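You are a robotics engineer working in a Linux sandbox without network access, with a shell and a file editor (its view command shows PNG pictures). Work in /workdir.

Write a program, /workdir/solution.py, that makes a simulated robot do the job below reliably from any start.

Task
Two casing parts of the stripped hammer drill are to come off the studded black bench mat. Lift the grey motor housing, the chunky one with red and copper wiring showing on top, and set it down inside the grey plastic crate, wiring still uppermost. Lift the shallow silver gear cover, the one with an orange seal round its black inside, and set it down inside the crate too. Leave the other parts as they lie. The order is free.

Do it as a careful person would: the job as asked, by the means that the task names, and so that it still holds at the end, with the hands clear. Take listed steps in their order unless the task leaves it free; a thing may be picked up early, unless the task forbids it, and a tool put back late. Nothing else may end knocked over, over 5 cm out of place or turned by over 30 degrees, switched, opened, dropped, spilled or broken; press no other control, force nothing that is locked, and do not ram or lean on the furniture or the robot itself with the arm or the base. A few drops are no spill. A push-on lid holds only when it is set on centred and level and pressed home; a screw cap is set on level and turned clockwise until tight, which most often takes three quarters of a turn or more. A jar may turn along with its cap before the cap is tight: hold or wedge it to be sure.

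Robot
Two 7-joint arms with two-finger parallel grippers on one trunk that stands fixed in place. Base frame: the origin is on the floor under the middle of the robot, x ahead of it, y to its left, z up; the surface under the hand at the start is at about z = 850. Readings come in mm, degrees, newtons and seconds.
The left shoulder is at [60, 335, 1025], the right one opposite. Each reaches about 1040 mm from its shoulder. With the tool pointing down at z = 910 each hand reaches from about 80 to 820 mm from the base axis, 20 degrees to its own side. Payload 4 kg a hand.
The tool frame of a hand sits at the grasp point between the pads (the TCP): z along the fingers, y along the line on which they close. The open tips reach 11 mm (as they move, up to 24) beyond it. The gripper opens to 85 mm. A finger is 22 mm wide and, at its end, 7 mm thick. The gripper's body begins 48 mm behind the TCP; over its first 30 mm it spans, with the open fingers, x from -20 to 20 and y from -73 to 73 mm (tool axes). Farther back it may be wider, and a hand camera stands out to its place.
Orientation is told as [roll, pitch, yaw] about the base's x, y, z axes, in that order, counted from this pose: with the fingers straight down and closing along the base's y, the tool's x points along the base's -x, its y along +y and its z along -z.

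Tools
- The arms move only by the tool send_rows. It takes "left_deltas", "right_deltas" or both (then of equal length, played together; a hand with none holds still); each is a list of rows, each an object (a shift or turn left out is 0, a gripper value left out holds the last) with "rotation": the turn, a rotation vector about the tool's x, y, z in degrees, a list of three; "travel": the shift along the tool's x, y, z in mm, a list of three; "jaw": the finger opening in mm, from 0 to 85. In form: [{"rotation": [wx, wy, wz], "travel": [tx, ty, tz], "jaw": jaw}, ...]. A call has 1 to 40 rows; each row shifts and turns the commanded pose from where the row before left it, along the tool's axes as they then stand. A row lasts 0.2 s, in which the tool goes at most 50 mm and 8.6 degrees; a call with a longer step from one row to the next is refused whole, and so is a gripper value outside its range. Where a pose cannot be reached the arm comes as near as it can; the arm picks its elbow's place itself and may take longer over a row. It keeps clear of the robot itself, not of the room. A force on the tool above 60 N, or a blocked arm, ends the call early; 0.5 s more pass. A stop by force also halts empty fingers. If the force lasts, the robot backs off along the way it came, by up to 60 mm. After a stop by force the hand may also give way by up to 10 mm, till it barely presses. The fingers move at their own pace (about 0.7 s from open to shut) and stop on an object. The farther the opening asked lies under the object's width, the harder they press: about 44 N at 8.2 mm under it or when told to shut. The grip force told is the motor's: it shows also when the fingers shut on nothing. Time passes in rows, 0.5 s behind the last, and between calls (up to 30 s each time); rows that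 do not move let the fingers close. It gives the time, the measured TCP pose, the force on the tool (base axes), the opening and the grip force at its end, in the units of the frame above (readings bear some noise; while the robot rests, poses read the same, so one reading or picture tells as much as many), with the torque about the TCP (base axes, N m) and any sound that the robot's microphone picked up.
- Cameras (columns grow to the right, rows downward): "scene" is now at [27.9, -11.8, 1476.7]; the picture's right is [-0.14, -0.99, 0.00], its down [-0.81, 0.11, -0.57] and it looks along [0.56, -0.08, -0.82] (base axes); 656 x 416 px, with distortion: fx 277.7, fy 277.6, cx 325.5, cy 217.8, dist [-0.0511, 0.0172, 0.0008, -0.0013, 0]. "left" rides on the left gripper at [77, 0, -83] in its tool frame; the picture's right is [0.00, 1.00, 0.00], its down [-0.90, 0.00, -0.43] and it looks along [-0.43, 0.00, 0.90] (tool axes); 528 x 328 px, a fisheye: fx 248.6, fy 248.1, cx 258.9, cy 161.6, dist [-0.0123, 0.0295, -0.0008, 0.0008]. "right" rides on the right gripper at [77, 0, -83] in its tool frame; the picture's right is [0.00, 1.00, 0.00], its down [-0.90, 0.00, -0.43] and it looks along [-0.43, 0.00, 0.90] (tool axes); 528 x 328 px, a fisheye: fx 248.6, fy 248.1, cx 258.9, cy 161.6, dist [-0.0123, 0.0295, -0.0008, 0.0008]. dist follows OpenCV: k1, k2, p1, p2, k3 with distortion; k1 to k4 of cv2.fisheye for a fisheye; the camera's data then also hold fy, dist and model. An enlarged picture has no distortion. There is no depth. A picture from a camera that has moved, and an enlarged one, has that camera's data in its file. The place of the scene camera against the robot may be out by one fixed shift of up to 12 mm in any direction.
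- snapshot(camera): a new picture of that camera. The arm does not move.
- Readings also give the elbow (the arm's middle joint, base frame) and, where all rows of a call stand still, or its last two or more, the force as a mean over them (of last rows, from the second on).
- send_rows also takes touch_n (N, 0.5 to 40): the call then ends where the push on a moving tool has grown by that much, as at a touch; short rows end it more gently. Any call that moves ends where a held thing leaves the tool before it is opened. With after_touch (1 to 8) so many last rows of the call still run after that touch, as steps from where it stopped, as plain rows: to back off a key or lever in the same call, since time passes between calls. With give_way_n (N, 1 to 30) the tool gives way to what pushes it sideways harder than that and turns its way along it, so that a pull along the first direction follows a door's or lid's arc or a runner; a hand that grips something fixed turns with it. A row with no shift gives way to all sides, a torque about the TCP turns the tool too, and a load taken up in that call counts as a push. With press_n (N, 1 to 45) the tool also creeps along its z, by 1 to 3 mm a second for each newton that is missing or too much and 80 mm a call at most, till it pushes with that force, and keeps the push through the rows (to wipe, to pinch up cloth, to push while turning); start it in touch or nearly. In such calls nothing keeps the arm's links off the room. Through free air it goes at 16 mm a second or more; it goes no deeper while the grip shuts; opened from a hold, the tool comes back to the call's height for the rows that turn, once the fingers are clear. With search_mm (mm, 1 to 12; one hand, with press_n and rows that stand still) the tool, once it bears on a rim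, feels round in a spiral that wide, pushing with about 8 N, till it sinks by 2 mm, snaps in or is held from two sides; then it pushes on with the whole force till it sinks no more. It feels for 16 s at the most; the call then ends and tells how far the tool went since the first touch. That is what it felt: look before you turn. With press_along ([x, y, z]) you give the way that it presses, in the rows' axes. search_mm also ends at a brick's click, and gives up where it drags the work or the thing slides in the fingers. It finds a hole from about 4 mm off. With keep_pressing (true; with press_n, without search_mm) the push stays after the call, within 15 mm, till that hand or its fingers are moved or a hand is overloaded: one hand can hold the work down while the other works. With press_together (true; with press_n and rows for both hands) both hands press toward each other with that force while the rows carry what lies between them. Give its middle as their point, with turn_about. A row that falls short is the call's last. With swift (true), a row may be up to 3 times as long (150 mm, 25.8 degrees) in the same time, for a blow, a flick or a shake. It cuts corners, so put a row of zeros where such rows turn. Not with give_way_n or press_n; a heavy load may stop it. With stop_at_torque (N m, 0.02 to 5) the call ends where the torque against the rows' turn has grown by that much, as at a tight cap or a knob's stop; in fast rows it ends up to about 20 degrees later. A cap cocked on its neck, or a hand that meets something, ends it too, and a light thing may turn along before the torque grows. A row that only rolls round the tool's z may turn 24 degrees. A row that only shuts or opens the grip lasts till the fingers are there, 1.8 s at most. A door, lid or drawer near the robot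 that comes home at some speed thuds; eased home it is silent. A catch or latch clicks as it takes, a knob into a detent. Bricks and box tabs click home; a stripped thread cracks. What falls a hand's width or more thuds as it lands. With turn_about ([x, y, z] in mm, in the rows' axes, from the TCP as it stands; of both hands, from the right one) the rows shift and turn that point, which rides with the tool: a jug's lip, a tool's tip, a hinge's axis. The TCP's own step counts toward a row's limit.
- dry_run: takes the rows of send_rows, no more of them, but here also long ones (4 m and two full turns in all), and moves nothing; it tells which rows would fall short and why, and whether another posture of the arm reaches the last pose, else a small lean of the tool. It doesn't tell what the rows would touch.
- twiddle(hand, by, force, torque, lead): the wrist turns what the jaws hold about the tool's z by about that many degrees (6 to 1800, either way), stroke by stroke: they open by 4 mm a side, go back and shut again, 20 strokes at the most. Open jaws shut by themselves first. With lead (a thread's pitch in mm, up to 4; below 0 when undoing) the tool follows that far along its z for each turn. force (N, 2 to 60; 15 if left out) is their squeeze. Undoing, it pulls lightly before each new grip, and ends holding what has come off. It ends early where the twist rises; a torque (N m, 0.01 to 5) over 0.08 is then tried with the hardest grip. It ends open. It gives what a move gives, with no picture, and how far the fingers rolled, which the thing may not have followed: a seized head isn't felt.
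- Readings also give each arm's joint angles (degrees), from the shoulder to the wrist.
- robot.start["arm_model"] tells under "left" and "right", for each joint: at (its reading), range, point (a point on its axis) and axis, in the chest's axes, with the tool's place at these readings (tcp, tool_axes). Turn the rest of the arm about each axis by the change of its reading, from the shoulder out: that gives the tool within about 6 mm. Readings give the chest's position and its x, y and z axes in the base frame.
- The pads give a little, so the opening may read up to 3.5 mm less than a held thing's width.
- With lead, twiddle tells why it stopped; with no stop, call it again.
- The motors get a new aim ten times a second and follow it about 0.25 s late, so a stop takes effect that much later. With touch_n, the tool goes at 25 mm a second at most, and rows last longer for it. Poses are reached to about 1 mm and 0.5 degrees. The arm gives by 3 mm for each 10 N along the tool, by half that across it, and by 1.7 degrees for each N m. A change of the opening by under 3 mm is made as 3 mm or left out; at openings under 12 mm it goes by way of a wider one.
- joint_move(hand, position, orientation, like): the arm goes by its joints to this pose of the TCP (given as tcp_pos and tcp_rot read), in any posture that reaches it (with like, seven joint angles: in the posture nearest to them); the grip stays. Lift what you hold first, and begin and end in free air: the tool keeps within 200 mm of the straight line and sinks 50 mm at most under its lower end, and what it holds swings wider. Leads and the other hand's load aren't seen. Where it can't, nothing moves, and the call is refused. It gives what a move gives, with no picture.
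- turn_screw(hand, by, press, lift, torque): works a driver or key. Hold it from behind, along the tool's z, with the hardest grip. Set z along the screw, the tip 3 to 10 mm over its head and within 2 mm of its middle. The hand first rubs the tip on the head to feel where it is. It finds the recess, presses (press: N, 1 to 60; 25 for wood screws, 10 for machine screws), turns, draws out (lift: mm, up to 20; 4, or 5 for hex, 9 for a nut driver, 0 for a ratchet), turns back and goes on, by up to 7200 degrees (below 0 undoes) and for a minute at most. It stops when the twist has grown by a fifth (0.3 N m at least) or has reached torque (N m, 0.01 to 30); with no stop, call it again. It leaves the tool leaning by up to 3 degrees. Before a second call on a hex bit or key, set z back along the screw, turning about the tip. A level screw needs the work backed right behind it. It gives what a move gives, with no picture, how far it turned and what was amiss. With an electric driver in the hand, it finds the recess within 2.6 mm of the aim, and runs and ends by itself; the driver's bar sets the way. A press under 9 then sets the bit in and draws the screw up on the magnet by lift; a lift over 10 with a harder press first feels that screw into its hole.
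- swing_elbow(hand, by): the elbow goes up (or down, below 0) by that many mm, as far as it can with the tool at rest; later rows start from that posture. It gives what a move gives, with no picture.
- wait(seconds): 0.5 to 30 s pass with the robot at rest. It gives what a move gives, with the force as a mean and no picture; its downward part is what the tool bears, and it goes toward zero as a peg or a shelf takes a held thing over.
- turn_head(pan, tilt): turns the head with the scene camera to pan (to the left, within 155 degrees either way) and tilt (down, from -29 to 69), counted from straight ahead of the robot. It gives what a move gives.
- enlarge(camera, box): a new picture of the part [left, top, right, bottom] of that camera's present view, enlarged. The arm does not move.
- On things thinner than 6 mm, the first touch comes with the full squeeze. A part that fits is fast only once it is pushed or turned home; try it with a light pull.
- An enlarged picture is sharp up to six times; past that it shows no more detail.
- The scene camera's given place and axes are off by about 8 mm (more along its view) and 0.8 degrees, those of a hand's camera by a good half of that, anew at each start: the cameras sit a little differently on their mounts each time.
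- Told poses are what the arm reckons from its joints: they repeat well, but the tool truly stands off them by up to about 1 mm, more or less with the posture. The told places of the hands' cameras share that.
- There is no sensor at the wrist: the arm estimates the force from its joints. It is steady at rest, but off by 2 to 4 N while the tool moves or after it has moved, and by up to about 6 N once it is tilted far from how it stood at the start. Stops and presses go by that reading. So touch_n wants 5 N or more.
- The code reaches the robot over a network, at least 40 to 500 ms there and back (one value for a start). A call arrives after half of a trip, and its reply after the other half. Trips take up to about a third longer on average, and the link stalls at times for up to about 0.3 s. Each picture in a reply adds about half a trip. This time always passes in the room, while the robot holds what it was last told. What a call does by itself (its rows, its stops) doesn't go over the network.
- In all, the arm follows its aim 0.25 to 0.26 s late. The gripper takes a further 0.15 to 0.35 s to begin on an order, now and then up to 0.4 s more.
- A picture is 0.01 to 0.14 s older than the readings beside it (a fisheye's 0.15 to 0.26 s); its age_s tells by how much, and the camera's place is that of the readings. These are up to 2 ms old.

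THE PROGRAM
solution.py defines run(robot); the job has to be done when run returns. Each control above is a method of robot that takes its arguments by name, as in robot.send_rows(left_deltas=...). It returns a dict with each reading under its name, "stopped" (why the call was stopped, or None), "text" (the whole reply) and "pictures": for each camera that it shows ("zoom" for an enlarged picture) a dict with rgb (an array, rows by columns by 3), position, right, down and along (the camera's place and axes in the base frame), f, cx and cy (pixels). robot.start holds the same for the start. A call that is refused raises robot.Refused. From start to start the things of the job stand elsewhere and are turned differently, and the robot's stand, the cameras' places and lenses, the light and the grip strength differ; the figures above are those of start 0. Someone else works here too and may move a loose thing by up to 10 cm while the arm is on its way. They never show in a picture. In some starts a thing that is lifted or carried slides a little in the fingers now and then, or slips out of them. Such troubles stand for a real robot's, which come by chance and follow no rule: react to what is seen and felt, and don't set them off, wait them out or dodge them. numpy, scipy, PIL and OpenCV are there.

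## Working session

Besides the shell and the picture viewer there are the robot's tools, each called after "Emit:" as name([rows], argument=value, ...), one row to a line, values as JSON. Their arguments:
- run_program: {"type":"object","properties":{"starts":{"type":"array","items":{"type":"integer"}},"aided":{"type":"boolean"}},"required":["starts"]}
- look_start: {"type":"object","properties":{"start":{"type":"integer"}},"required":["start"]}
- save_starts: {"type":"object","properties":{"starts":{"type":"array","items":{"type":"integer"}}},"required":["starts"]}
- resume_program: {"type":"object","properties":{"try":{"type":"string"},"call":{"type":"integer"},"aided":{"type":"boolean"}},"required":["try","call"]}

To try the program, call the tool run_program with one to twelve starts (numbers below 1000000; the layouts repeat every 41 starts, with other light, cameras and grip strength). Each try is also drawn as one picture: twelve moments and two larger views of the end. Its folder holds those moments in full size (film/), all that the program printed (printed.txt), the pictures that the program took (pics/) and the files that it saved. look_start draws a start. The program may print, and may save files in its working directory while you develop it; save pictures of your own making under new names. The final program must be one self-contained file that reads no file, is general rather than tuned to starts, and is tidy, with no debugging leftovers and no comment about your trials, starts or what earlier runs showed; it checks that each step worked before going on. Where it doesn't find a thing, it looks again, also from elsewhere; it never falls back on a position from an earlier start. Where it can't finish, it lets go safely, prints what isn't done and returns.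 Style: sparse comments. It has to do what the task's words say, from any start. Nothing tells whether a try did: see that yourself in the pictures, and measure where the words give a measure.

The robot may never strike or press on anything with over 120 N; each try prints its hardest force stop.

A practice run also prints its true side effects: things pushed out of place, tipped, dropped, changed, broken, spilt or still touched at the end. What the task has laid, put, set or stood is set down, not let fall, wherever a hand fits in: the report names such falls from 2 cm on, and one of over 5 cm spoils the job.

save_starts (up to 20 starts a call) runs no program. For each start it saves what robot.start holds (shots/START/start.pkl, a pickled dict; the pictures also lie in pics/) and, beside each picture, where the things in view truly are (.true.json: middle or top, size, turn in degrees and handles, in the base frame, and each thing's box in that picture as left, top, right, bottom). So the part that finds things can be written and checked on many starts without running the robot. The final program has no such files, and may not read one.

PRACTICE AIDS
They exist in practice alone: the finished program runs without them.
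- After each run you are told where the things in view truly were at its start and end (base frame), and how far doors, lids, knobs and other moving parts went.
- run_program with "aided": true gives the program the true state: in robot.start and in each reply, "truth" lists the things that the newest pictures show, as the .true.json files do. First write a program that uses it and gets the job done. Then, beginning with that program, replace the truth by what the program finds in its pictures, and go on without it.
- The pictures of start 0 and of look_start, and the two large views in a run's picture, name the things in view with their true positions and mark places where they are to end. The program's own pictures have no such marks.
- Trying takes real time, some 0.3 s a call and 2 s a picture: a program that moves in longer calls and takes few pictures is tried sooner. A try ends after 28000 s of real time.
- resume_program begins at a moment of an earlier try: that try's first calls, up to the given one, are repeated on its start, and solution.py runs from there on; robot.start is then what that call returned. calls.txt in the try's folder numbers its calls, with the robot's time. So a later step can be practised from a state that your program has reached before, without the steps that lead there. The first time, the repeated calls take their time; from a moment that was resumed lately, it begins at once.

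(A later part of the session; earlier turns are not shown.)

```bash
cd /workdir && ls && wc -l src/*.py && cat src/a_head.py src/c_see.py
```

```text
cams.pkl
ed.py
hl.py
hm.pkl
lg.py
lib.py
m.py
mk.sh
mont.py
mt.pkl
pics
probe.pkl
recon.py
runs
shots
showhm.py
solution.py
src
src_v1
start0
sweep.py
t1.py
t10.py
t11.py
t12.py
t13.py
t14.py
t15.py
t2.py
t3.py
t4.py
t5.py
t6.py
t7.py
t8.py
t9.py
v
views.pkl
vt.py
  111 src/a_head.py
  107 src/b_arm.py
  296 src/c_see.py
  237 src/d_plan.py
  500 src/e_rig.py
   49 src/f_dbg.py
   11 src/f_exp.py
 1311 total
"""Move the gear cover and the motor housing from the bench mat into the crate."""
from collections import namedtuple

import cv2
import numpy as np
from scipy import ndimage, sparse
from scipy.sparse.csgraph import dijkstra
from scipy.spatial.transform import Rotation

MAT_Z = 850.0
CLUTTER_HEIGHT = 100.0
UP = np.array([0.0, 0.0, 1.0])
FINGERS_DOWN = np.diag([-1.0, 1.0, -1.0])
OUTWARD = {"left": 1, "right": -1}


class Trouble(Exception):
    """A step did not work out."""


class Lost(Exception):
    """A part cannot be found."""


# ---------------------------------------------------------------- geometry

def unit(v):
    return v / np.linalg.norm(v, axis=-1, keepdims=True)


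def wrap(deg):
    return (deg + 180) % 360 - 180


def bearing(v):
    return np.degrees(np.arctan2(v[..., 1], v[..., 0]))


def rot_z(deg):
    c, s = np.cos(np.radians(deg)), np.sin(np.radians(deg))
    o = np.zeros_like(c)
    return np.stack([c, -s, o, s, c, o, o, o, o + 1], -1).reshape(o.shape + (3, 3))


def rot_y(deg):
    c, s = np.cos(np.radians(deg)), np.sin(np.radians(deg))
    o = np.zeros_like(c)
    return np.stack([c, o, s, o, o + 1, o, -s, o, c], -1).reshape(o.shape + (3, 3))


def rot_vec(deg):
    return Rotation.from_rotvec(deg, degrees=True).as_matrix()


COMPASS = rot_z(np.arange(0.0, 360, 15))[..., 0]


def turned(axes, v):
    return (axes @ np.asarray(v, float)[..., None])[..., 0]


def leaning(azimuth, tilt):
    """Tool axes with the fingers tilted from straight down toward azimuth, camera on top."""
    return rot_z(azimuth) @ rot_y(180.0 - tilt) @ rot_z(180.0)


class Pose(namedtuple("Pose", "pos axes")):
    """A place and orientation, or a stack of them."""

    def carry(self, points):
        return points @ self.axes.swapaxes(-1, -2) + self.pos[..., None, :]

    def local(self, points):
        return (points - self.pos) @ self.axes

    def then(self, inner):
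        return Pose(self.pos + turned(self.axes, inner.pos), self.axes @ inner.axes)

    def inverse(self):
        back = self.axes.swapaxes(-1, -2)
        return Pose(-turned(back, self.pos), back)

    def shifted(self, by):
        return Pose(self.pos + by, self.axes)

    def pick(self, index):
        return Pose(self.pos[index], self.axes[index])

    @property
    def yaw(self):
        return bearing(self.axes[..., 0])

    @property
    def tilt(self):
        return np.degrees(np.arccos(np.clip(self.axes[..., 2, 2], -1, 1)))


def on_mat(pose):
    return Pose(np.array([*pose.pos[:2], MAT_Z]), rot_z(pose.yaw))


def apart(first, second, radius):
    """About how far points at this radius differ between two poses."""
    turn = np.linalg.norm(first.axes - second.axes, axis=(-2, -1)) / np.sqrt(2)
    return np.linalg.norm(first.pos - second.pos, axis=-1) + radius * turn


def gaps(first, second):
    """Gaps between two convex outlines (or stacks of them), seen from above."""
    return ((second @ COMPASS.T).min(-2) - (first @ COMPASS.T).max(-2)).max(-1)


# ---------------------------------------------------------------- what the things look like

MAT, DARK, GREY, LIGHT = (62, 60, 58), (36, 34, 34), (118, 112, 110), (182, 178, 168)
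RED, ORANGE, BRASS, BRONZE = (195, 115, 105), (205, 92, 76), (185, 140, 75), (122, 110, 80)


class Model:
    """A thing's top view, painted with colour and height; pitch is mm per cell."""

    def __init__(self, half, pitch, least_match, strokes):
        self.pitch, self.least_match, fine = pitch, least_match, 4
        self.middle = round(half / pitch)
        size = 2 * self.middle + 1
        colour = np.zeros((size * fine, size * fine, 3), np.uint8)
        height = np.zeros(colour.shape[:2], np.uint8)
        for paint, z, width, *points in strokes:
            cells = np.int32(16 * ((np.array(points) / pitch + self.middle + 0.5) * fine - 0.5))
            for canvas, value in ((colour, paint), (height, z)):
                if width:
                    cv2.polylines(canvas, [np.vstack([cells, cells[-1:]])], False, value,
                                  round(width / pitch * fine), shift=4)
                else:
                    cv2.fillPoly(canvas, [cells], value, shift=4)
        self.colour = cv2.resize(np.float32(colour), (size, size), interpolation=cv2.INTER_AREA)
        cells = height.reshape(size, fine, size, fine)
        self.height, self.painted = np.float32(cells.max((1, 3))), cells.min((1, 3)) > 0
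        y, x = (np.mgrid[:size, :size] - self.middle) * pitch
        self.points = np.dstack([x, y, self.height])

    def visible(self, eye):
        """The cells that the thing itself does not hide from an eye given in its own frame."""
        seen, ray = self.painted.copy(), eye - self.points
        for rise in np.linspace(0, np.ptp(self.height[self.painted]), 25)[1:]:
            cell = np.float32((self.points + ray * rise / ray[..., 2:])[..., :2] / self.pitch + self.middle)
            seen &= cv2.remap(self.height, cell, None, cv2.INTER_NEAREST) < self.height + rise + 2 * self.pitch
        return seen


def closed(*points):
    return (*points, points[0])


def box(x, y, half_x, half_y):
    return [(x + i * half_x, y + j * half_y) for i, j in ((-1, -1), (1, -1), (1, 1), (-1, 1))]


def discs(centre, z, *rings):
    return [(paint, z, 2 * radius, centre) for paint, radius in rings]


CRATE_OUTER, CRATE_INNER = np.array([200.0, 150.0]), np.array([181.0, 131.0])
CRATE_HEIGHT, CRATE_FLOOR = 170, 12
CRATE_MODEL = Model(270, 3.0, 0.5, [
    (MAT, CRATE_HEIGHT, 0, *box(0, 0, 215, 165)), (LIGHT, CRATE_HEIGHT, 0, *box(0, 0, 200, 150)),
    (GREY, CRATE_HEIGHT, 0, *box(0, 0, 190, 140)), (GREY, CRATE_FLOOR, 0, *box(0, 0, *CRATE_INNER)),
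    *((DARK, CRATE_FLOOR, 0, *box(42.4 * (i - 3.5), 48 * (j - 2), 12, 12.5)) for i in range(8) for j in range(5))])

COVER_RIM = closed((-60, 35), (-52, 37.6), (-40, 47.8), (-5, 48), (7, 53), (49, 54.2), (69.4, 30), (60, -36),
                   (33, -54.8), (0, -54.6), (-35, -50.5), (-55, -42), (-63, -20), (-60, 0))
COVER_SEAL = closed((-5.4, 40), (36, 36.6), (45.6, 32.6), (53.2, 23.4), (54.4, 8), (52, -13), (45.6, -33.2),
                    (27, -42.6), (-13.6, -43), (-20.6, -40.4), (-28, -29.8), (-37.6, -27.4), (-42, -20),
                    (-41, -9), (-34, 5.6), (-13, 36.8))
COVER_MODEL = Model(84, 1.0, 0.5, [
    (MAT, 26, 0, *COVER_RIM), (MAT, 26, 20, *COVER_RIM), ((140, 133, 121), 18, 0, *COVER_RIM),
    (LIGHT, 26, 2.5, *COVER_RIM), (DARK, 18, 0, *COVER_SEAL), (LIGHT, 26, 6, *COVER_SEAL),
    *(d for at in ((-21.6, 38.4), (50.4, 45), (-33.4, -33.8)) for d in discs(at, 26, (LIGHT, 5.5), (MAT, 2.8))),
    (ORANGE, 26, 2.3, *COVER_SEAL)])

HOUSING_RIM = ((7, 51), (-19, 59.4), (-45, 48.6), (-60, 25), (-62, 1), (-49, -26), (-32, -44), (-6, -48), (10, -38))
HOUSING_MODEL = Model(76, 1.0, 0.43, [
    (MAT, 59, 10, *HOUSING_RIM), (DARK, 59, 0, *HOUSING_RIM, (58, -42), (50, -8), (58, 20), (30, 36)),
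    (LIGHT, 59, 2.5, *HOUSING_RIM), (LIGHT, 59, 8, (18, -34), (51, -35)), (DARK, 59, 2.5, (19, -33), (36, -35)),
    (DARK, 59, 4, (47, -34.5)), (LIGHT, 67, 2, (29, -2), (40, -30)),
    (RED, 67, 6.5, (-44, 39.4), (-51, 27), (-54.4, 12), (-53.6, -2), (-48, -18), (-28, -17)),
    (RED, 67, 5, (23.5, -13), (6, -31.6), (-9, -38), (-28, -35)), (RED, 67, 5, (6, -29), (-10, -24), (-9, -37)),
    (RED, 67, 4.7, (24.5, 15), (22, 30.8), (10, 43)), (RED, 67, 0, (-30, 51), (-22, 54), (-12, 44), (-27, 44)),
    (GREY, 72, 0, (-47, 18), (-39, 28), (-30, 18), (-30, -3), (-38, -14), (-47, 0)),
    (GREY, 72, 0, (0, 28), (10, 34), (19, 24), (21, 8), (27, -10), (12, -5), (12, -21), (3, -25), (-4, -12)),
    (BRASS, 72, 8, (-16.5, -15), (-19.2, -35)), (BRASS, 72, 7, (-5, 48), (-6.6, 39)),
    *discs((41.5, 8.3), 72, (LIGHT, 14.3), (MAT, 12.3), (LIGHT, 7), (DARK, 5)),
    *(d for at in ((-35, -28.5), (10, 43)) for d in discs(at, 72, (BRONZE, 6), (RED, 2))),
    *(d for at in ((-47.4, -18), (6, -31.6), (22, 30.8)) for d in discs(at, 72, (RED, 5.8), (LIGHT, 3.6), (GREY, 1.6))),
    *(d for at in ((-41.2, -0.8), (-32, 39.6), (9.5, 26)) for d in discs(at, 82, (LIGHT, 4.5), (DARK, 2))),
    *discs((12.7, 7), 87, (LIGHT, 8), (DARK, 5.8)),
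    *discs((-14, 9), 87, (LIGHT, 16.5), (BRONZE, 13.3), ((82, 70, 50), 10.5), (BRONZE, 6.3), (DARK, 3.4))])


# ---------------------------------------------------------------- seeing

class View:
    """A picture with its camera's pose; for a hand camera also the hand that shows in it."""

    def __init__(self, picture, offset=(0, 0, 0), tool=None, opening=None):
        self.picture, self.tool, self.opening = picture, tool, opening
        self.rgb = np.float32(picture["rgb"])
        axes = np.column_stack([picture[k] for k in ("right", "down", "along")])
        self.eye = Pose(picture["position"] + axes @ offset, axes)

    def project(self, points):
        lens = self.picture
        x, y, z = np.moveaxis(self.eye.local(points), -1, 0)
        k = lens.get("dist")
        if lens.get("model") == "fisheye":
            r = np.hypot(x, y) + 1e-9
            angle = np.arctan2(r, z)
            gain = angle * np.polyval([*k[::-1], 1], np.minimum(angle, 1.3) ** 2) / r
            u, v = x * gain, y * gain
        else:
            u, v = x / np.maximum(z, 1), y / np.maximum(z, 1)
            if k is not None:
                r2 = np.minimum(u * u + v * v, 3)
                gain = np.polyval([k[4], k[1], k[0], 1], r2)
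                u, v = (u * gain + 2 * k[2] * u * v + k[3] * (r2 + 2 * u * u),
                        v * gain + 2 * k[3] * u * v + k[2] * (r2 + 2 * v * v))
        return np.float32(np.stack([lens["f"] * u + lens["cx"], lens.get("fy", lens["f"]) * v + lens["cy"]], -1))

    def sample(self, points):
        return cv2.remap(self.rgb, self.project(points), None, cv2.INTER_LINEAR, borderMode=cv2.BORDER_REPLICATE)

    def shows(self, points):
        """Which points lie in the picture and are not behind the fingers."""
        pixels = self.project(points)
        seen = ((pixels > 2) & (pixels < np.array(self.rgb.shape[1::-1]) - 3)).all(-1)
        if self.tool is not None:
            seen &= unit(self.eye.local(points))[..., 2] > 0.53
            eye = self.tool.local(self.eye.pos)
            ray = self.tool.local(points) - eye
            for x in (11, -11):
                part = (x - eye[0]) / np.minimum(ray[..., 0], -1e-6)
                y, z = abs(eye[1] + part * ray[..., 1]), eye[2] + part * ray[..., 2]
                behind_tip = tip_reach(self.opening) + 3 - z
                seen &= ~((part < 1) & (behind_tip > 0) & (y > self.opening / 2 - 3)
                          & (y < self.opening / 2 + 12 + 0.5 * behind_tip))
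        return seen


def contrast(rgb, mask, blur):
    """Local brightness and redness contrast, which light and colour cast hardly change."""
    def smooth(sigma):
        both = cv2.GaussianBlur(np.dstack([plain * weight, weight]), (0, 0), sigma)
        return both[..., :2] / (both[..., 2:] + 1e-4)

    level = rgb.mean(-1) + 25
    plain = np.dstack([np.log(level), 3 * (rgb[..., 0] - rgb[..., 1]) / level])
    weight = np.float32(mask)[..., None]
    return np.tanh(4 * (smooth(blur) - smooth(3 * blur + 2))) * weight


RESTING, LEVEL, HELD = [0, 1, 5], [0, 1, 2, 5], [0, 1, 2, 3, 4, 5]


def refine(model, view, pose, free):
    """Match (up to 1) and pose of the model's best fit; free lists the axes that may change."""
    pivot = Pose(model.height[model.painted].mean() * UP, np.eye(3))
    axes = np.diag([model.pitch] * 3 + [np.degrees(2 / model.middle)] * 3)[free]

    def moved(by):
        return pose.then(pivot).then(Pose(by[:3], rot_vec(by[3:]))).then(pivot.inverse())

    def misfit(at):
        return unit(contrast(view.sample(at.carry(model.points)), mask, blur)[mask].ravel() + 1e-9) - wanted

    pixel = np.linalg.norm(view.eye.pos - pose.pos) / view.picture["f"] / model.pitch
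    for blur in np.hypot((3, 1.5, 0.7), 0.5 * pixel):
        mask = model.visible(pose.local(view.eye.pos)) & view.shows(pose.carry(model.points))
        if mask.sum() < 0.15 * model.painted.sum():
            return 0.0, pose
        wanted = unit(contrast(model.colour, mask, blur)[mask].ravel())
        error, probes = misfit(pose), 0.3 * blur * axes
        for _ in range(8):
            slopes = np.column_stack([misfit(moved(p)) - misfit(moved(-p)) for p in probes]) / 2
            step = -np.linalg.lstsq(slopes, error, rcond=None)[0]
            tries = [(misfit(moved(k * step @ probes)), k) for k in (1, 2.5)] + [(error, 0)]
            error, k = min(tries, key=lambda t: t[0] @ t[0])
            pose = moved(k * step @ probes)
            if k * abs(step).max() < 0.1:
                break
    return float(1 - error @ error / 2 - max(0.35 - mask.sum() / model.painted.sum(), 0)), pose


def search(model, view, centre, half):
    """The likeliest poses of a thing that rests at the height of centre, within half of it."""
    pitch, blur = 2 * model.pitch, 1.2
    cells, pad = round(half / pitch), model.middle // 2
    y, x = np.mgrid[-cells - pad:cells + pad + 1, -cells - pad:cells + pad + 1] * pitch
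    wanted = contrast(model.colour, model.painted, 2 * blur)
    layers = []
    for z in np.unique(model.height[model.painted]):
        points = np.dstack([x, y, np.full_like(x, z)]) + centre
        mask = model.painted & (model.height == z)
        layers.append((contrast(view.sample(points), view.shows(points), blur),
                       np.dstack([wanted * mask[..., None], np.float32(mask)])))
    yaws, scores = np.arange(0.0, 360, 8), []
    for yaw in yaws:
        back = 2 * rot_z(-yaw)[:2, :2]
        warp = np.column_stack([back, model.middle - back @ [pad, pad]])
        product, energy, total = 0, 0, 0
        for seen, layer in layers:
            layer = cv2.warpAffine(layer, warp, (2 * pad + 1,) * 2, flags=cv2.INTER_LINEAR | cv2.WARP_INVERSE_MAP)
            product += cv2.matchTemplate(seen, layer[..., :2].copy(), cv2.TM_CCORR)
            energy += cv2.matchTemplate((seen ** 2).sum(-1), layer[..., 2].copy(), cv2.TM_CCORR)
            total += (layer[..., :2] ** 2).sum()
        scores.append(product / np.sqrt(total * (energy + 0.05 * total)))
    scores, found = np.array(scores), []
    for _ in range(6):
        k, row, column = np.unravel_index(scores.argmax(), scores.shape)
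        found.append(Pose(centre + [(column - cells) * pitch, (row - cells) * pitch, 0], rot_z(yaws[k])))
        scores[abs(wrap(yaws - yaws[k])) < 30, max(row - 4, 0):row + 5, max(column - 4, 0):column + 5] = -1
    return found


def recognise(model, view, centre, half, expected=None):
    """The pose of a thing that stands upright near centre, or None."""
    def best(guesses):
        fits = [refine(model, view, guess, LEVEL) for guess in guesses]
        return max([fit for fit in fits if abs(fit[1].pos[2] - centre[2]) < 35],
                   key=lambda fit: fit[0], default=(0, None))

    match, pose = best([] if expected is None else [expected])
    if match < model.least_match + 0.1:
        match, pose = best(search(model, view, centre, half) + ([] if pose is None else [pose]))
    return pose if match >= model.least_match else None


def surface(views):
    """Points (x, y, height over the mat) on which these pictures, taken side by side, agree."""
    def texture(view, points):
        level = np.log(view.sample(points).mean(-1) + 15)
        level = cv2.GaussianBlur(level, (0, 0), 0.7) - cv2.GaussianBlur(level, (0, 0), 3)
        return level / np.sqrt(cv2.GaussianBlur(level ** 2, (0, 0), 3) + 0.012 ** 2)

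    def misfit(depth):
        errors = [np.minimum((texture(view, eye + rays * depth) - wanted) ** 2, 2) for view in views[1:]]
        return cv2.GaussianBlur(np.mean(errors, 0), (0, 0), 2.5)

    eye = views[0].eye.pos
    y, x = np.mgrid[-1.3:1.3:1 / 180, -1.0:1.4:1 / 180]
    rays = np.dstack([x, y, np.full_like(x, -1)])
    wanted, depths = texture(views[0], eye + rays), eye[2] - MAT_Z - np.arange(-30, 200, 6.0)
    misfits = np.array([misfit(depth) for depth in depths])
    best, least = misfits.argmin(0), misfits.min(0)
    rival = np.where(abs(depths[:, None, None] - depths[best]) > 25, misfits, 9).min(0)
    points = eye + rays * depths[best][..., None]
    seen = views[0].shows(points) & views[-1].shows(points)
    sure = ndimage.binary_erosion(seen & (least < 0.5) & (least < 0.7 * rival) & (best > 0), np.ones((3, 3)))
    x, y, z = points[sure].T
    plane, height = np.column_stack([x, y, np.ones_like(x)]), z - MAT_Z
    for above in (16, 5, 5):
        mat = (height < above) & (height > -18)
        height = z - plane @ np.linalg.lstsq(plane[mat], z[mat], rcond=None)[0]
    # Screws and the like are too low to measure, but light against the mat.
    light = contrast(views[0].sample(points), seen, 2.5)[sure][:, 0] > 0.5
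    return np.column_stack([x, y, np.maximum(height, 15 * light)])[height > -12]


class Relief:
    """How high things stand on the mat, cell by cell."""

    CELL = 8.0
    PLACES = np.moveaxis(np.mgrid[100:1100:CELL, -700:650:CELL, MAT_Z:MAT_Z + 1][..., 0], 0, -1)

    def __init__(self, heights):
        self.heights = heights

    @classmethod
    def measured(cls, points, left_out):
        """The relief of these points without the outlined things; what was not seen counts as high."""
        heights = np.full(cls.PLACES.shape[:2], np.nan)
        cells = np.ravel_multi_index(cls.cells(points), heights.shape)
        filled = np.flatnonzero(np.bincount(cells) > 1)
        heights.flat[filled] = ndimage.median(points[:, 2], cells, filled)
        for outline in left_out:
            heights[cls.within(outline, 20)] = 0
        distance, nearest = ndimage.distance_transform_edt(np.isnan(heights), return_indices=True)
        heights = np.where(distance < 5, heights[tuple(nearest)], CLUTTER_HEIGHT).clip(0, CLUTTER_HEIGHT)
        return cls(ndimage.median_filter(heights, 3))

    @classmethod
    def cells(cls, points):
        index = np.rint((points - cls.PLACES[0, 0]) / cls.CELL).astype(int)
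        return tuple(index[..., k].clip(0, cls.PLACES.shape[k] - 1) for k in (0, 1))

    @classmethod
    def within(cls, outline, margin):
        return gaps(cls.PLACES[..., None, :], outline) < margin

    def including(self, outline):
        return Relief(np.maximum(self.heights, self.within(outline, 4) * (outline[:, 2].max() - MAT_Z)))

    def highest(self, points, radius):
        size = 2 * round(radius / self.CELL) + 1
        return cv2.dilate(self.heights, cv2.getStructuringElement(cv2.MORPH_ELLIPSE, (size, size)))[self.cells(points)]

    def bare_radius(self, points):
        return self.CELL * ndimage.distance_transform_edt(self.heights < 12)[self.cells(points)]
```

```bash
cd /workdir && cat src/b_arm.py src/d_plan.py
```

```text
# ---------------------------------------------------------------- arm model

SHOULDER_TORQUE = 33.6


def tip_reach(opening):
    """How far the fingertips stand beyond the TCP; they swing forward as they close."""
    return 11 + 0.92 * (np.sqrt(57.15 ** 2 - (opening / 2 - 4.9) ** 2) - 43.04)


def finger_corner(opening):
    """Midway between the fingertips' corners that come lowest when the tool leans."""
    return np.array([-11, 0, tip_reach(opening)])


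def hand_spheres(opening):
    """Spheres (x, y, z, radius) in the tool frame that cover hand, camera and wrist."""
    half, tip = opening / 2, tip_reach(opening)
    sided = [(0, half + 4, tip - 8, 12), (0, half + 10, tip - 30, 15),
             (0, half / 2 + 31, -45, 20), (0, half / 2 + 31, -68, 20),
             (0, 20, -70, 24), (55, 28, -158, 24)]
    middle = [(0, 0, z, 48) for z in range(-115, -320, -38)]
    middle += [(80, 0, -96, 25), (50, 0, -115, 22)]
    return np.array(sided + [(x, -y, z, r) for x, y, z, r in sided] + middle, float)


class Arm:
    """Shoulder-elbow-wrist model of one arm; swivel is the elbow's angle from straight up."""

    def __init__(self, start, hand):
        self.name = hand
        model = start["arm_model"][hand]
        points = np.array(model["point"])
        self.shoulder = np.append(points[0, :2], points[1, 2]) + start["chest position"]
        self.upper = np.linalg.norm(points[3] - points[1])
        self.fore = np.linalg.norm(points[5] - points[3])
        self.hand = np.linalg.norm(model["tcp"] - points[5])
        k = round(model["axis"][0][2])
        self.signs = np.array([k, 1, -k, 1, -k, 1, -k])
        self.limits = np.array(model["range"])
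        self.mount = np.eye(3)
        self.mount = self.forward(np.array(model["at"]))[2].axes.T @ np.array(model["tool_axes"]).T

    def forward(self, joints):
        q = np.moveaxis(joints * self.signs, -1, 0)
        upper = rot_z(q[0]) @ rot_y(q[1])
        fore = upper @ rot_z(q[2]) @ rot_y(q[3])
        hand = fore @ rot_z(q[4]) @ rot_y(q[5]) @ rot_z(q[6])
        elbow = self.shoulder + self.upper * upper[..., 2]
        wrist = elbow + self.fore * fore[..., 2]
        return elbow, wrist, Pose(wrist + self.hand * hand[..., 2], hand @ self.mount)

    def spare_reach(self, tool):
        wrist = tool.pos - self.hand * tool.axes[..., 2]
        return self.upper + self.fore - np.linalg.norm(wrist - self.shoulder, axis=-1)

    def inverse(self, tool, swivel=0.0):
        def polar(frame, v):
            v = turned(frame.swapaxes(-1, -2), v)
            return bearing(v), np.degrees(np.arccos(np.clip(v[..., 2], -1, 1)))

        span = tool.pos - self.hand * tool.axes[..., 2] - self.shoulder
        length = np.linalg.norm(span, axis=-1, keepdims=True)
        along = (self.upper ** 2 - self.fore ** 2 + length ** 2) / (2 * length)
        out = np.sqrt(np.maximum(self.upper ** 2 - along ** 2, 1))
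        side = unit(np.cross(UP, span))
        angle = np.radians(swivel)[..., None]
        upper = unit(along * unit(span) + out * (np.cos(angle) * np.cross(unit(span), side)
                                                 + np.sin(angle) * side))
        q1, q2 = polar(np.eye(3), upper)
        backward = abs(wrap(q1 - bearing(span))) > 100
        q1, q2 = wrap(q1 + 180 * backward), np.where(backward, -q2, q2)
        frame = rot_z(q1) @ rot_y(q2)
        q3, q4 = polar(frame, unit(span - self.upper * upper))
        frame = frame @ rot_z(q3) @ rot_y(q4)
        q5, q6 = polar(frame, tool.axes[..., 2])
        q7, _ = polar(frame @ rot_z(q5) @ rot_y(q6), (tool.axes @ self.mount.T)[..., 0])
        return np.stack([q1, q2, q3, q4, q5, q6, q7], -1) * self.signs

    def shoulder_torque(self, joints, weight):
        elbow, wrist, tool = self.forward(joints)
        moment = (20.5 * unit(elbow - self.shoulder) + 9.2 * unit(wrist - elbow) + 3.1 * tool.axes[..., 2]
                  + weight * (tool.pos - self.shoulder) / 1000)
        return (moment * rot_z(joints[..., 0] * self.signs[0])[..., 0]).sum(-1)

    def ease(self, tool, joints, crate, weight):
        """Margin of a posture to reach, joint limits, strength and the room (about mm)."""
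        elbow, wrist, _ = self.forward(joints)
        to_limit = np.minimum(joints - self.limits[:, 0], self.limits[:, 1] - joints).min(-1)
        upper = np.stack([self.shoulder + t * (elbow - self.shoulder) for t in np.linspace(0.16, 1, 15)], -2)
        fore = np.stack([elbow + t * (wrist - elbow) for t in np.linspace(0.1, 1, 8)], -2)
        links = np.concatenate([upper, fore], -2)
        room = np.minimum(links[..., 2] - CLUTTER_Z, wall_distance(crate, links)) - np.repeat([58, 48], [15, 8])
        head = np.linalg.norm(links[..., :2], axis=-1).min(-1) - 190
        return np.minimum.reduce([2 * self.spare_reach(tool), 2 * (to_limit - 3),
                                  2 * (joints[..., 5] - 12), room.min(-1), head,
                                  8 * (SHOULDER_TORQUE - self.shoulder_torque(joints, weight))])

    def best_posture(self, tools, crate, weight=0.0, swivels=(0, -12, 12, -25, 25, -40, 40, -50, 50, -60, 60)):
        """Swivel and margin that best suit a short run of tool poses (or stacks of them)."""
        swivels = np.array(swivels, float)
        margins = np.array([np.min([self.ease(t, self.inverse(t, s), crate, weight) for t in tools], 0)
                            for s in swivels])
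        best = (np.minimum(margins, 40).T - 0.2 * abs(swivels)).T.argmax(0)
        return swivels[best], np.take_along_axis(margins, best[None], 0)[0]



# ---------------------------------------------------------------- the parts and their grips

Grip = namedtuple("Grip", "middle along skew lead width opening floor cost")
Part = namedtuple("Part", "name model hull grips weight sag")


def cover_grips(tilt):
    """On the seal's slanting wall. Jaws set askew only turn the cover, to bring that wall in line."""
    lead = 0.29 * tilt - 13
    for back in (0, 180):
        yield Grip((-29.5, 14.2), 56 + back, 0, lead, 5.5, 22, 17, 0)
        for skew in (-35, -20, 20, 35):
            yield Grip((-30.5, 12.7), 56 + back, skew, lead, 5.5, 27, 17, 10 + 0.2 * abs(skew))
        yield Grip((60, 0), 85 + back, 35, lead, 15, 46, 17, 45)
        yield Grip((22, 45), -2 + back, -35, lead, 18, 48, 17, 45)


def housing_grips(tilt):
    """Across the bearing boss and the tube beside it, passing the screw post behind the left finger."""
    yield Grip((-4.8, 8.6), 84 - 0.35 * max(tilt - 30, 0), 0, min(0.23 * tilt - 7, 0.5), 52.5, 60, 71, 0)


def prism(height, *outline):
    return np.array([(x, y, z) for x, y in outline for z in (0, height)], float)


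COVER = Part("gear cover", COVER_MODEL, prism(
    28, (-72, -25), (-56, -43), (-35, -53), (0, -57), (33, -56), (61, -36), (70, 30), (49, 55), (7, 54),
    (-41, 49), (-61, 36)), cover_grips, 2.5, 7.5)
HOUSING = Part("motor housing", HOUSING_MODEL, prism(
    70, (-73, 11), (-58, -42), (-50, -51), (30, -72), (52, -58), (72, -15), (71, 42), (55, 64), (35, 73),
    (-20, 60), (-46, 50), (-66, 26)), housing_grips, 10.5, 4.5)


def grip_pose(grip, tilt, opening, height):
    """Tool pose in the part's frame, with the fingers' lowest corners at this height."""
    azimuth = grip.along + grip.skew
    axes = leaning(azimuth, tilt)
    corner = np.array([*grip.middle, height]) + grip.lead * rot_z(azimuth)[:, 0]
    return Pose(corner - axes @ finger_corner(opening), axes)


# ---------------------------------------------------------------- planning

CLUTTER_Z, RIM_Z = MAT_Z + CLUTTER_HEIGHT, MAT_Z + CRATE_HEIGHT
Pick = namedtuple("Pick", "arm grip tilt swivel score")
Spot = namedtuple("Spot", "rest margin risk")
NO_SPOT = Spot(None, 0, np.inf)


def crate_gap(crate, points):
    """How far outside the crate these points lie, seen from above."""
    return np.linalg.norm(np.maximum(abs(crate.local(points)[..., :2]) - CRATE_OUTER, 0), axis=-1)


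def depth_in_crate(crate, points):
    return (CRATE_INNER - abs(crate.local(points)[..., :2])).min(-1)


def wall_distance(crate, points):
    beside = np.maximum(crate_gap(crate, points), depth_in_crate(crate, points))
    return np.hypot(beside, np.maximum(points[..., 2] - RIM_Z, 0))


def hand_clearance(tool, opening, crate):
    spheres = hand_spheres(opening)
    return (wall_distance(crate, tool.carry(spheres[:, :3])) - spheres[:, 3]).min(-1)


def hand_headroom(tool, opening, relief):
    spheres = hand_spheres(opening)
    centres = tool.carry(spheres[:, :3])
    return (centres[..., 2] - spheres[:, 3] - MAT_Z - relief.highest(centres, 16)).min(-1)


def backed_off(tool, distance):
    return tool.shifted(-distance * tool.axes[..., 2])


def within_reach(arm, tool, spare):
    """The tool pose, drawn toward the shoulder as far as the arm's length demands."""
    inward = unit((arm.shoulder - tool.pos + arm.hand * tool.axes[:, 2]) * [1, 1, 0])
    steps = np.arange(0.0, 400, 2)[:, None] * inward
    return tool.shifted(steps[np.argmax(arm.spare_reach(tool.shifted(steps)) >= spare)])


def askew(arm, tool):
    """How far the tool is turned from facing away from the shoulder."""
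    return wrap(bearing(tool.axes[..., 0] + tool.axes[..., 2]) - bearing(tool.pos - arm.shoulder))


def plan_picks(arm, part, pose, crate, relief, misses):
    """Ways in which this arm can take the part, best first; misses are tool poses that came to nothing."""
    grips, tilts = zip(*[(grip, tilt) for tilt in np.arange(10.0, 56, 2) for grip in part.grips(tilt)])
    local = [grip_pose(g, t, g.width, g.floor) for g, t in zip(grips, tilts)]
    tool = pose.then(Pose(*map(np.array, zip(*local))))
    run = [tool, tool.shifted(30 * UP), backed_off(tool.shifted(30 * UP), 70)]
    swivel, margin = arm.best_posture(run, crate, part.weight)
    margin = np.minimum.reduce([margin] + [hand_clearance(t, 60, crate) for t in run])
    doubt = np.clip(-hand_headroom(tool, grips[0].opening, relief), 0, 30)
    doubt += sum(18 * np.maximum(1 - apart(tool, miss, 100) / 50, 0) for miss in misses)
    picks = [Pick(arm, g, t, s, min(m, 24) - 0.8 * max(t - 22, 0) - 0.2 * t - 0.1 * abs(s) - g.cost - d)
             for g, t, s, m, d in zip(grips, tilts, swivel, margin, doubt) if m > 2]
    return sorted(picks, key=lambda pick: -pick.score)


def rests_at(places, z):
    """Upright poses from rows of x, y and yaw."""
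    return Pose(np.column_stack([places[:, :2], np.full(len(places), z)]), rot_z(places[:, 2]))


def lattice(*axes):
    return np.stack(np.meshgrid(*axes, indexing="ij"), -1).reshape(-1, len(axes)).astype(float)


def crate_room(crate, outlines, taken):
    """Room round these outlines in the crate, beside what is taken or else leaving room for the other part."""
    room = depth_in_crate(crate, outlines).min(-1)
    if taken is not None:
        return np.minimum(room, gaps(outlines, taken))
    radius, margin = 80, 28
    corners = box(0, 0, *(CRATE_INNER - radius - margin))
    left_free = np.max([gaps(outlines, crate.carry(radius * COMPASS + [x, y, 0])) for x, y in corners], 0)
    return np.minimum(room, left_free)


class Ways:
    """The safest ways for a held part: low, short, and over as little as can be, should it fall."""

    STEP, CORNER, SHAPE = np.array([25.0, 25.0, 15.0]), np.array([150.0, -625.0, 0.0]), (38, 47, 24)

    def __init__(self, arm, hold, tool, crate, relief):
        self.arm, self.hold, self.crate, self.relief = arm, hold, crate, relief
        here = tool.then(hold.level)
        self.nodes = lattice(*map(range, self.SHAPE)) * self.STEP + self.CORNER
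        start = self.node(here)
        self.nodes += [*here.pos[:2], here.yaw] - self.nodes[start]
        rests = rests_at(self.nodes, MAT_Z)
        tools = rests.then(hold.level.inverse()).shifted(self.lifts(rests)[:, None] * UP)
        near = (arm.spare_reach(tools) > -50) & (abs(askew(arm, tools)) < 135)
        margin = np.full(len(near), -200.0)
        margin[near] = arm.best_posture([tools.pick(near)], crate, hold.part.weight, (0, -30, 30, -55, 55))[1]
        outlines = rests.carry(hold.part.hull)
        off_rim = np.maximum(crate_gap(crate, outlines).min(-1), depth_in_crate(crate, outlines).min(-1))
        toll = 0.12 + np.maximum(6 - margin, 0) / 3 + np.interp(off_rim, [0, 25], [1.5, 0])
        toll += np.mean([np.interp(relief.highest(rests.pos, r), [11, 15, 45], [0, 0.2, 1]) for r in (45, 65, 85)], 0)
        moves = np.int32(lattice(*[(-1, 0, 1)] * 3))
        index = np.arange(len(toll)).reshape(self.SHAPE)
        ends = np.stack([np.roll(index, move, (0, 1, 2)).ravel() for move in moves], 1)
        risks = toll[ends] * np.linalg.norm(moves * self.STEP, axis=1)
        graph = sparse.csr_matrix((risks.ravel(), ends.ravel(), np.arange(0, ends.size + 1, len(moves))))
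        self.risks, self.previous = dijkstra(graph, indices=start, return_predecessors=True)

    def node(self, rest):
        place = np.stack([rest.pos[..., 0], rest.pos[..., 1], rest.yaw], -1)
        index = np.rint((place - self.nodes[0]) / self.STEP).astype(int)
        return np.ravel_multi_index(index.T, self.SHAPE, ("clip", "clip", "wrap"))

    def risk(self, rests):
        return self.risks[self.node(rests)]

    def best_spot(self, rests, room, dislike):
        """The best of these resting poses, given the room round each and what else speaks against it."""
        def worth(margin):
            return np.interp(margin, [0, 12, 30], [-40, 12, 30]) - against[keep]

        tools, risk = rests.then(self.hold.level.inverse()), self.risk(rests)
        turn = abs(askew(self.arm, tools))
        against = 0.2 * (risk + dislike) + 0.03 * turn
        keep = np.flatnonzero((room > 4) & (turn < 125) & (self.arm.spare_reach(tools) > 3) & (risk < 2000))
        if not len(keep):
            return NO_SPOT
        room = np.minimum(room[keep], hand_clearance(tools.pick(keep), self.hold.grip.opening, self.crate))
        order = np.argsort(-worth(room))[:2500]
        keep, tool = keep[order], tools.pick(keep[order])
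        ease = self.arm.best_posture([tool, tool.shifted(50 * UP)], self.crate, self.hold.part.weight)[1]
        margin = np.minimum(room[order], ease)
        best = np.argmax(np.where(margin > 4, worth(margin), -np.inf))
        return Spot(rests.pick(keep[best]), margin[best], risk[keep[best]]) if margin[best] > 4 else NO_SPOT

    def lifts(self, rests):
        """How far over these resting poses part and hand pass clear of the crate and of what lies about."""
        tools = rests.then(self.hold.level.inverse())
        spheres = np.vstack([hand_spheres(self.hold.grip.opening), np.pad(self.hold.load, ((0, 0), (0, 1)))])
        centres, radii = tools.carry(spheres[:, :3]), spheres[:, 3]
        lowest = centres[..., 2] - radii
        over_crate = np.where(crate_gap(self.crate, centres) < radii + 25, RIM_Z + 28 - lowest, 0).max(-1)
        return np.maximum(over_crate, MAT_Z + 38 + self.relief.highest(rests.pos, 95) - lowest.min(-1))

    def route(self, rest):
        """Resting poses under the way from the start to this one."""
        chain = [self.node(rest)]
        while self.previous[chain[-1]] >= 0:
            chain.append(self.previous[chain[-1]])
        path = np.vstack([self.nodes[chain[-1]], self.nodes[chain[-2:0:-1]], [*rest.pos[:2], rest.yaw]])
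        path[:, 2] = np.unwrap(path[:, 2], period=360)
        for _ in range(2):
            path[1:-1] = (path[:-2] + 2 * path[1:-1] + path[2:]) / 4
        return rests_at(path, MAT_Z)

    def tools(self, route):
        """Tool poses along a route, rising in good time."""
        steps = np.arange(len(route.pos))
        lifts = (self.lifts(route) - self.STEP[0] * abs(steps[:, None] - steps)).max(1)
        tools = route.then(self.hold.level.inverse()).shifted(lifts[:, None] * UP)
        return [within_reach(self.arm, tools.pick(i), 6) for i in steps]


def plan_travel(arm, joints, goal, swivel, crate, opening):
    """Joint postures that lead the empty hand to the goal, over the clutter and past the crate."""
    start = arm.forward(joints)[2]
    ends = [t.pos - arm.shoulder for t in (start, goal)]
    turn = [bearing(e) for e in ends]
    radius = [np.hypot(*e[:2]) for e in ends]
    skew = [askew(arm, t) for t in (start, goal)]
    tilt = [180 - t.tilt for t in (start, goal)]
    options = []
    for legs, rise in ((1, 0), (2, 0), (2, 40), (3, 0), (3, 40), (3, 80), (4, 0), (4, 60), (4, 110), (5, 170)):
        stops = [joints]
        for t in np.arange(1, legs) / legs:
            a, r, s, k, z = (v[0] + t * (v[1] - v[0]) for v in (turn, radius, skew, tilt, [e[2] for e in ends]))
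            tool = within_reach(arm, Pose(arm.shoulder + rot_z(a) @ [r, 0, z + rise], leaning(a + s, k)), 15)
            stops.append(arm.inverse(tool, arm.best_posture([tool], crate)[0]))
        stops.append(arm.inverse(goal, swivel))
        path = np.concatenate([np.linspace(a, b, 12) for a, b in zip(stops, stops[1:])])
        tools = arm.forward(path)[2]
        room = np.minimum.reduce([tools.carry(finger_corner(opening)[None])[:, 0, 2] - CLUTTER_Z + 15,
                                  hand_clearance(tools, opening, crate), arm.ease(tools, path, crate, 0) + 10])
        options.append((room.min() - min(20, room[0] - 3, room[-1] - 3), stops[1:]))
        if options[-1][0] >= 0:
            break
    shortfall, stops = max(options, key=lambda option: option[0])
    if shortfall < -14:
        raise Trouble("there is no clear way for the arm")
    return stops
```

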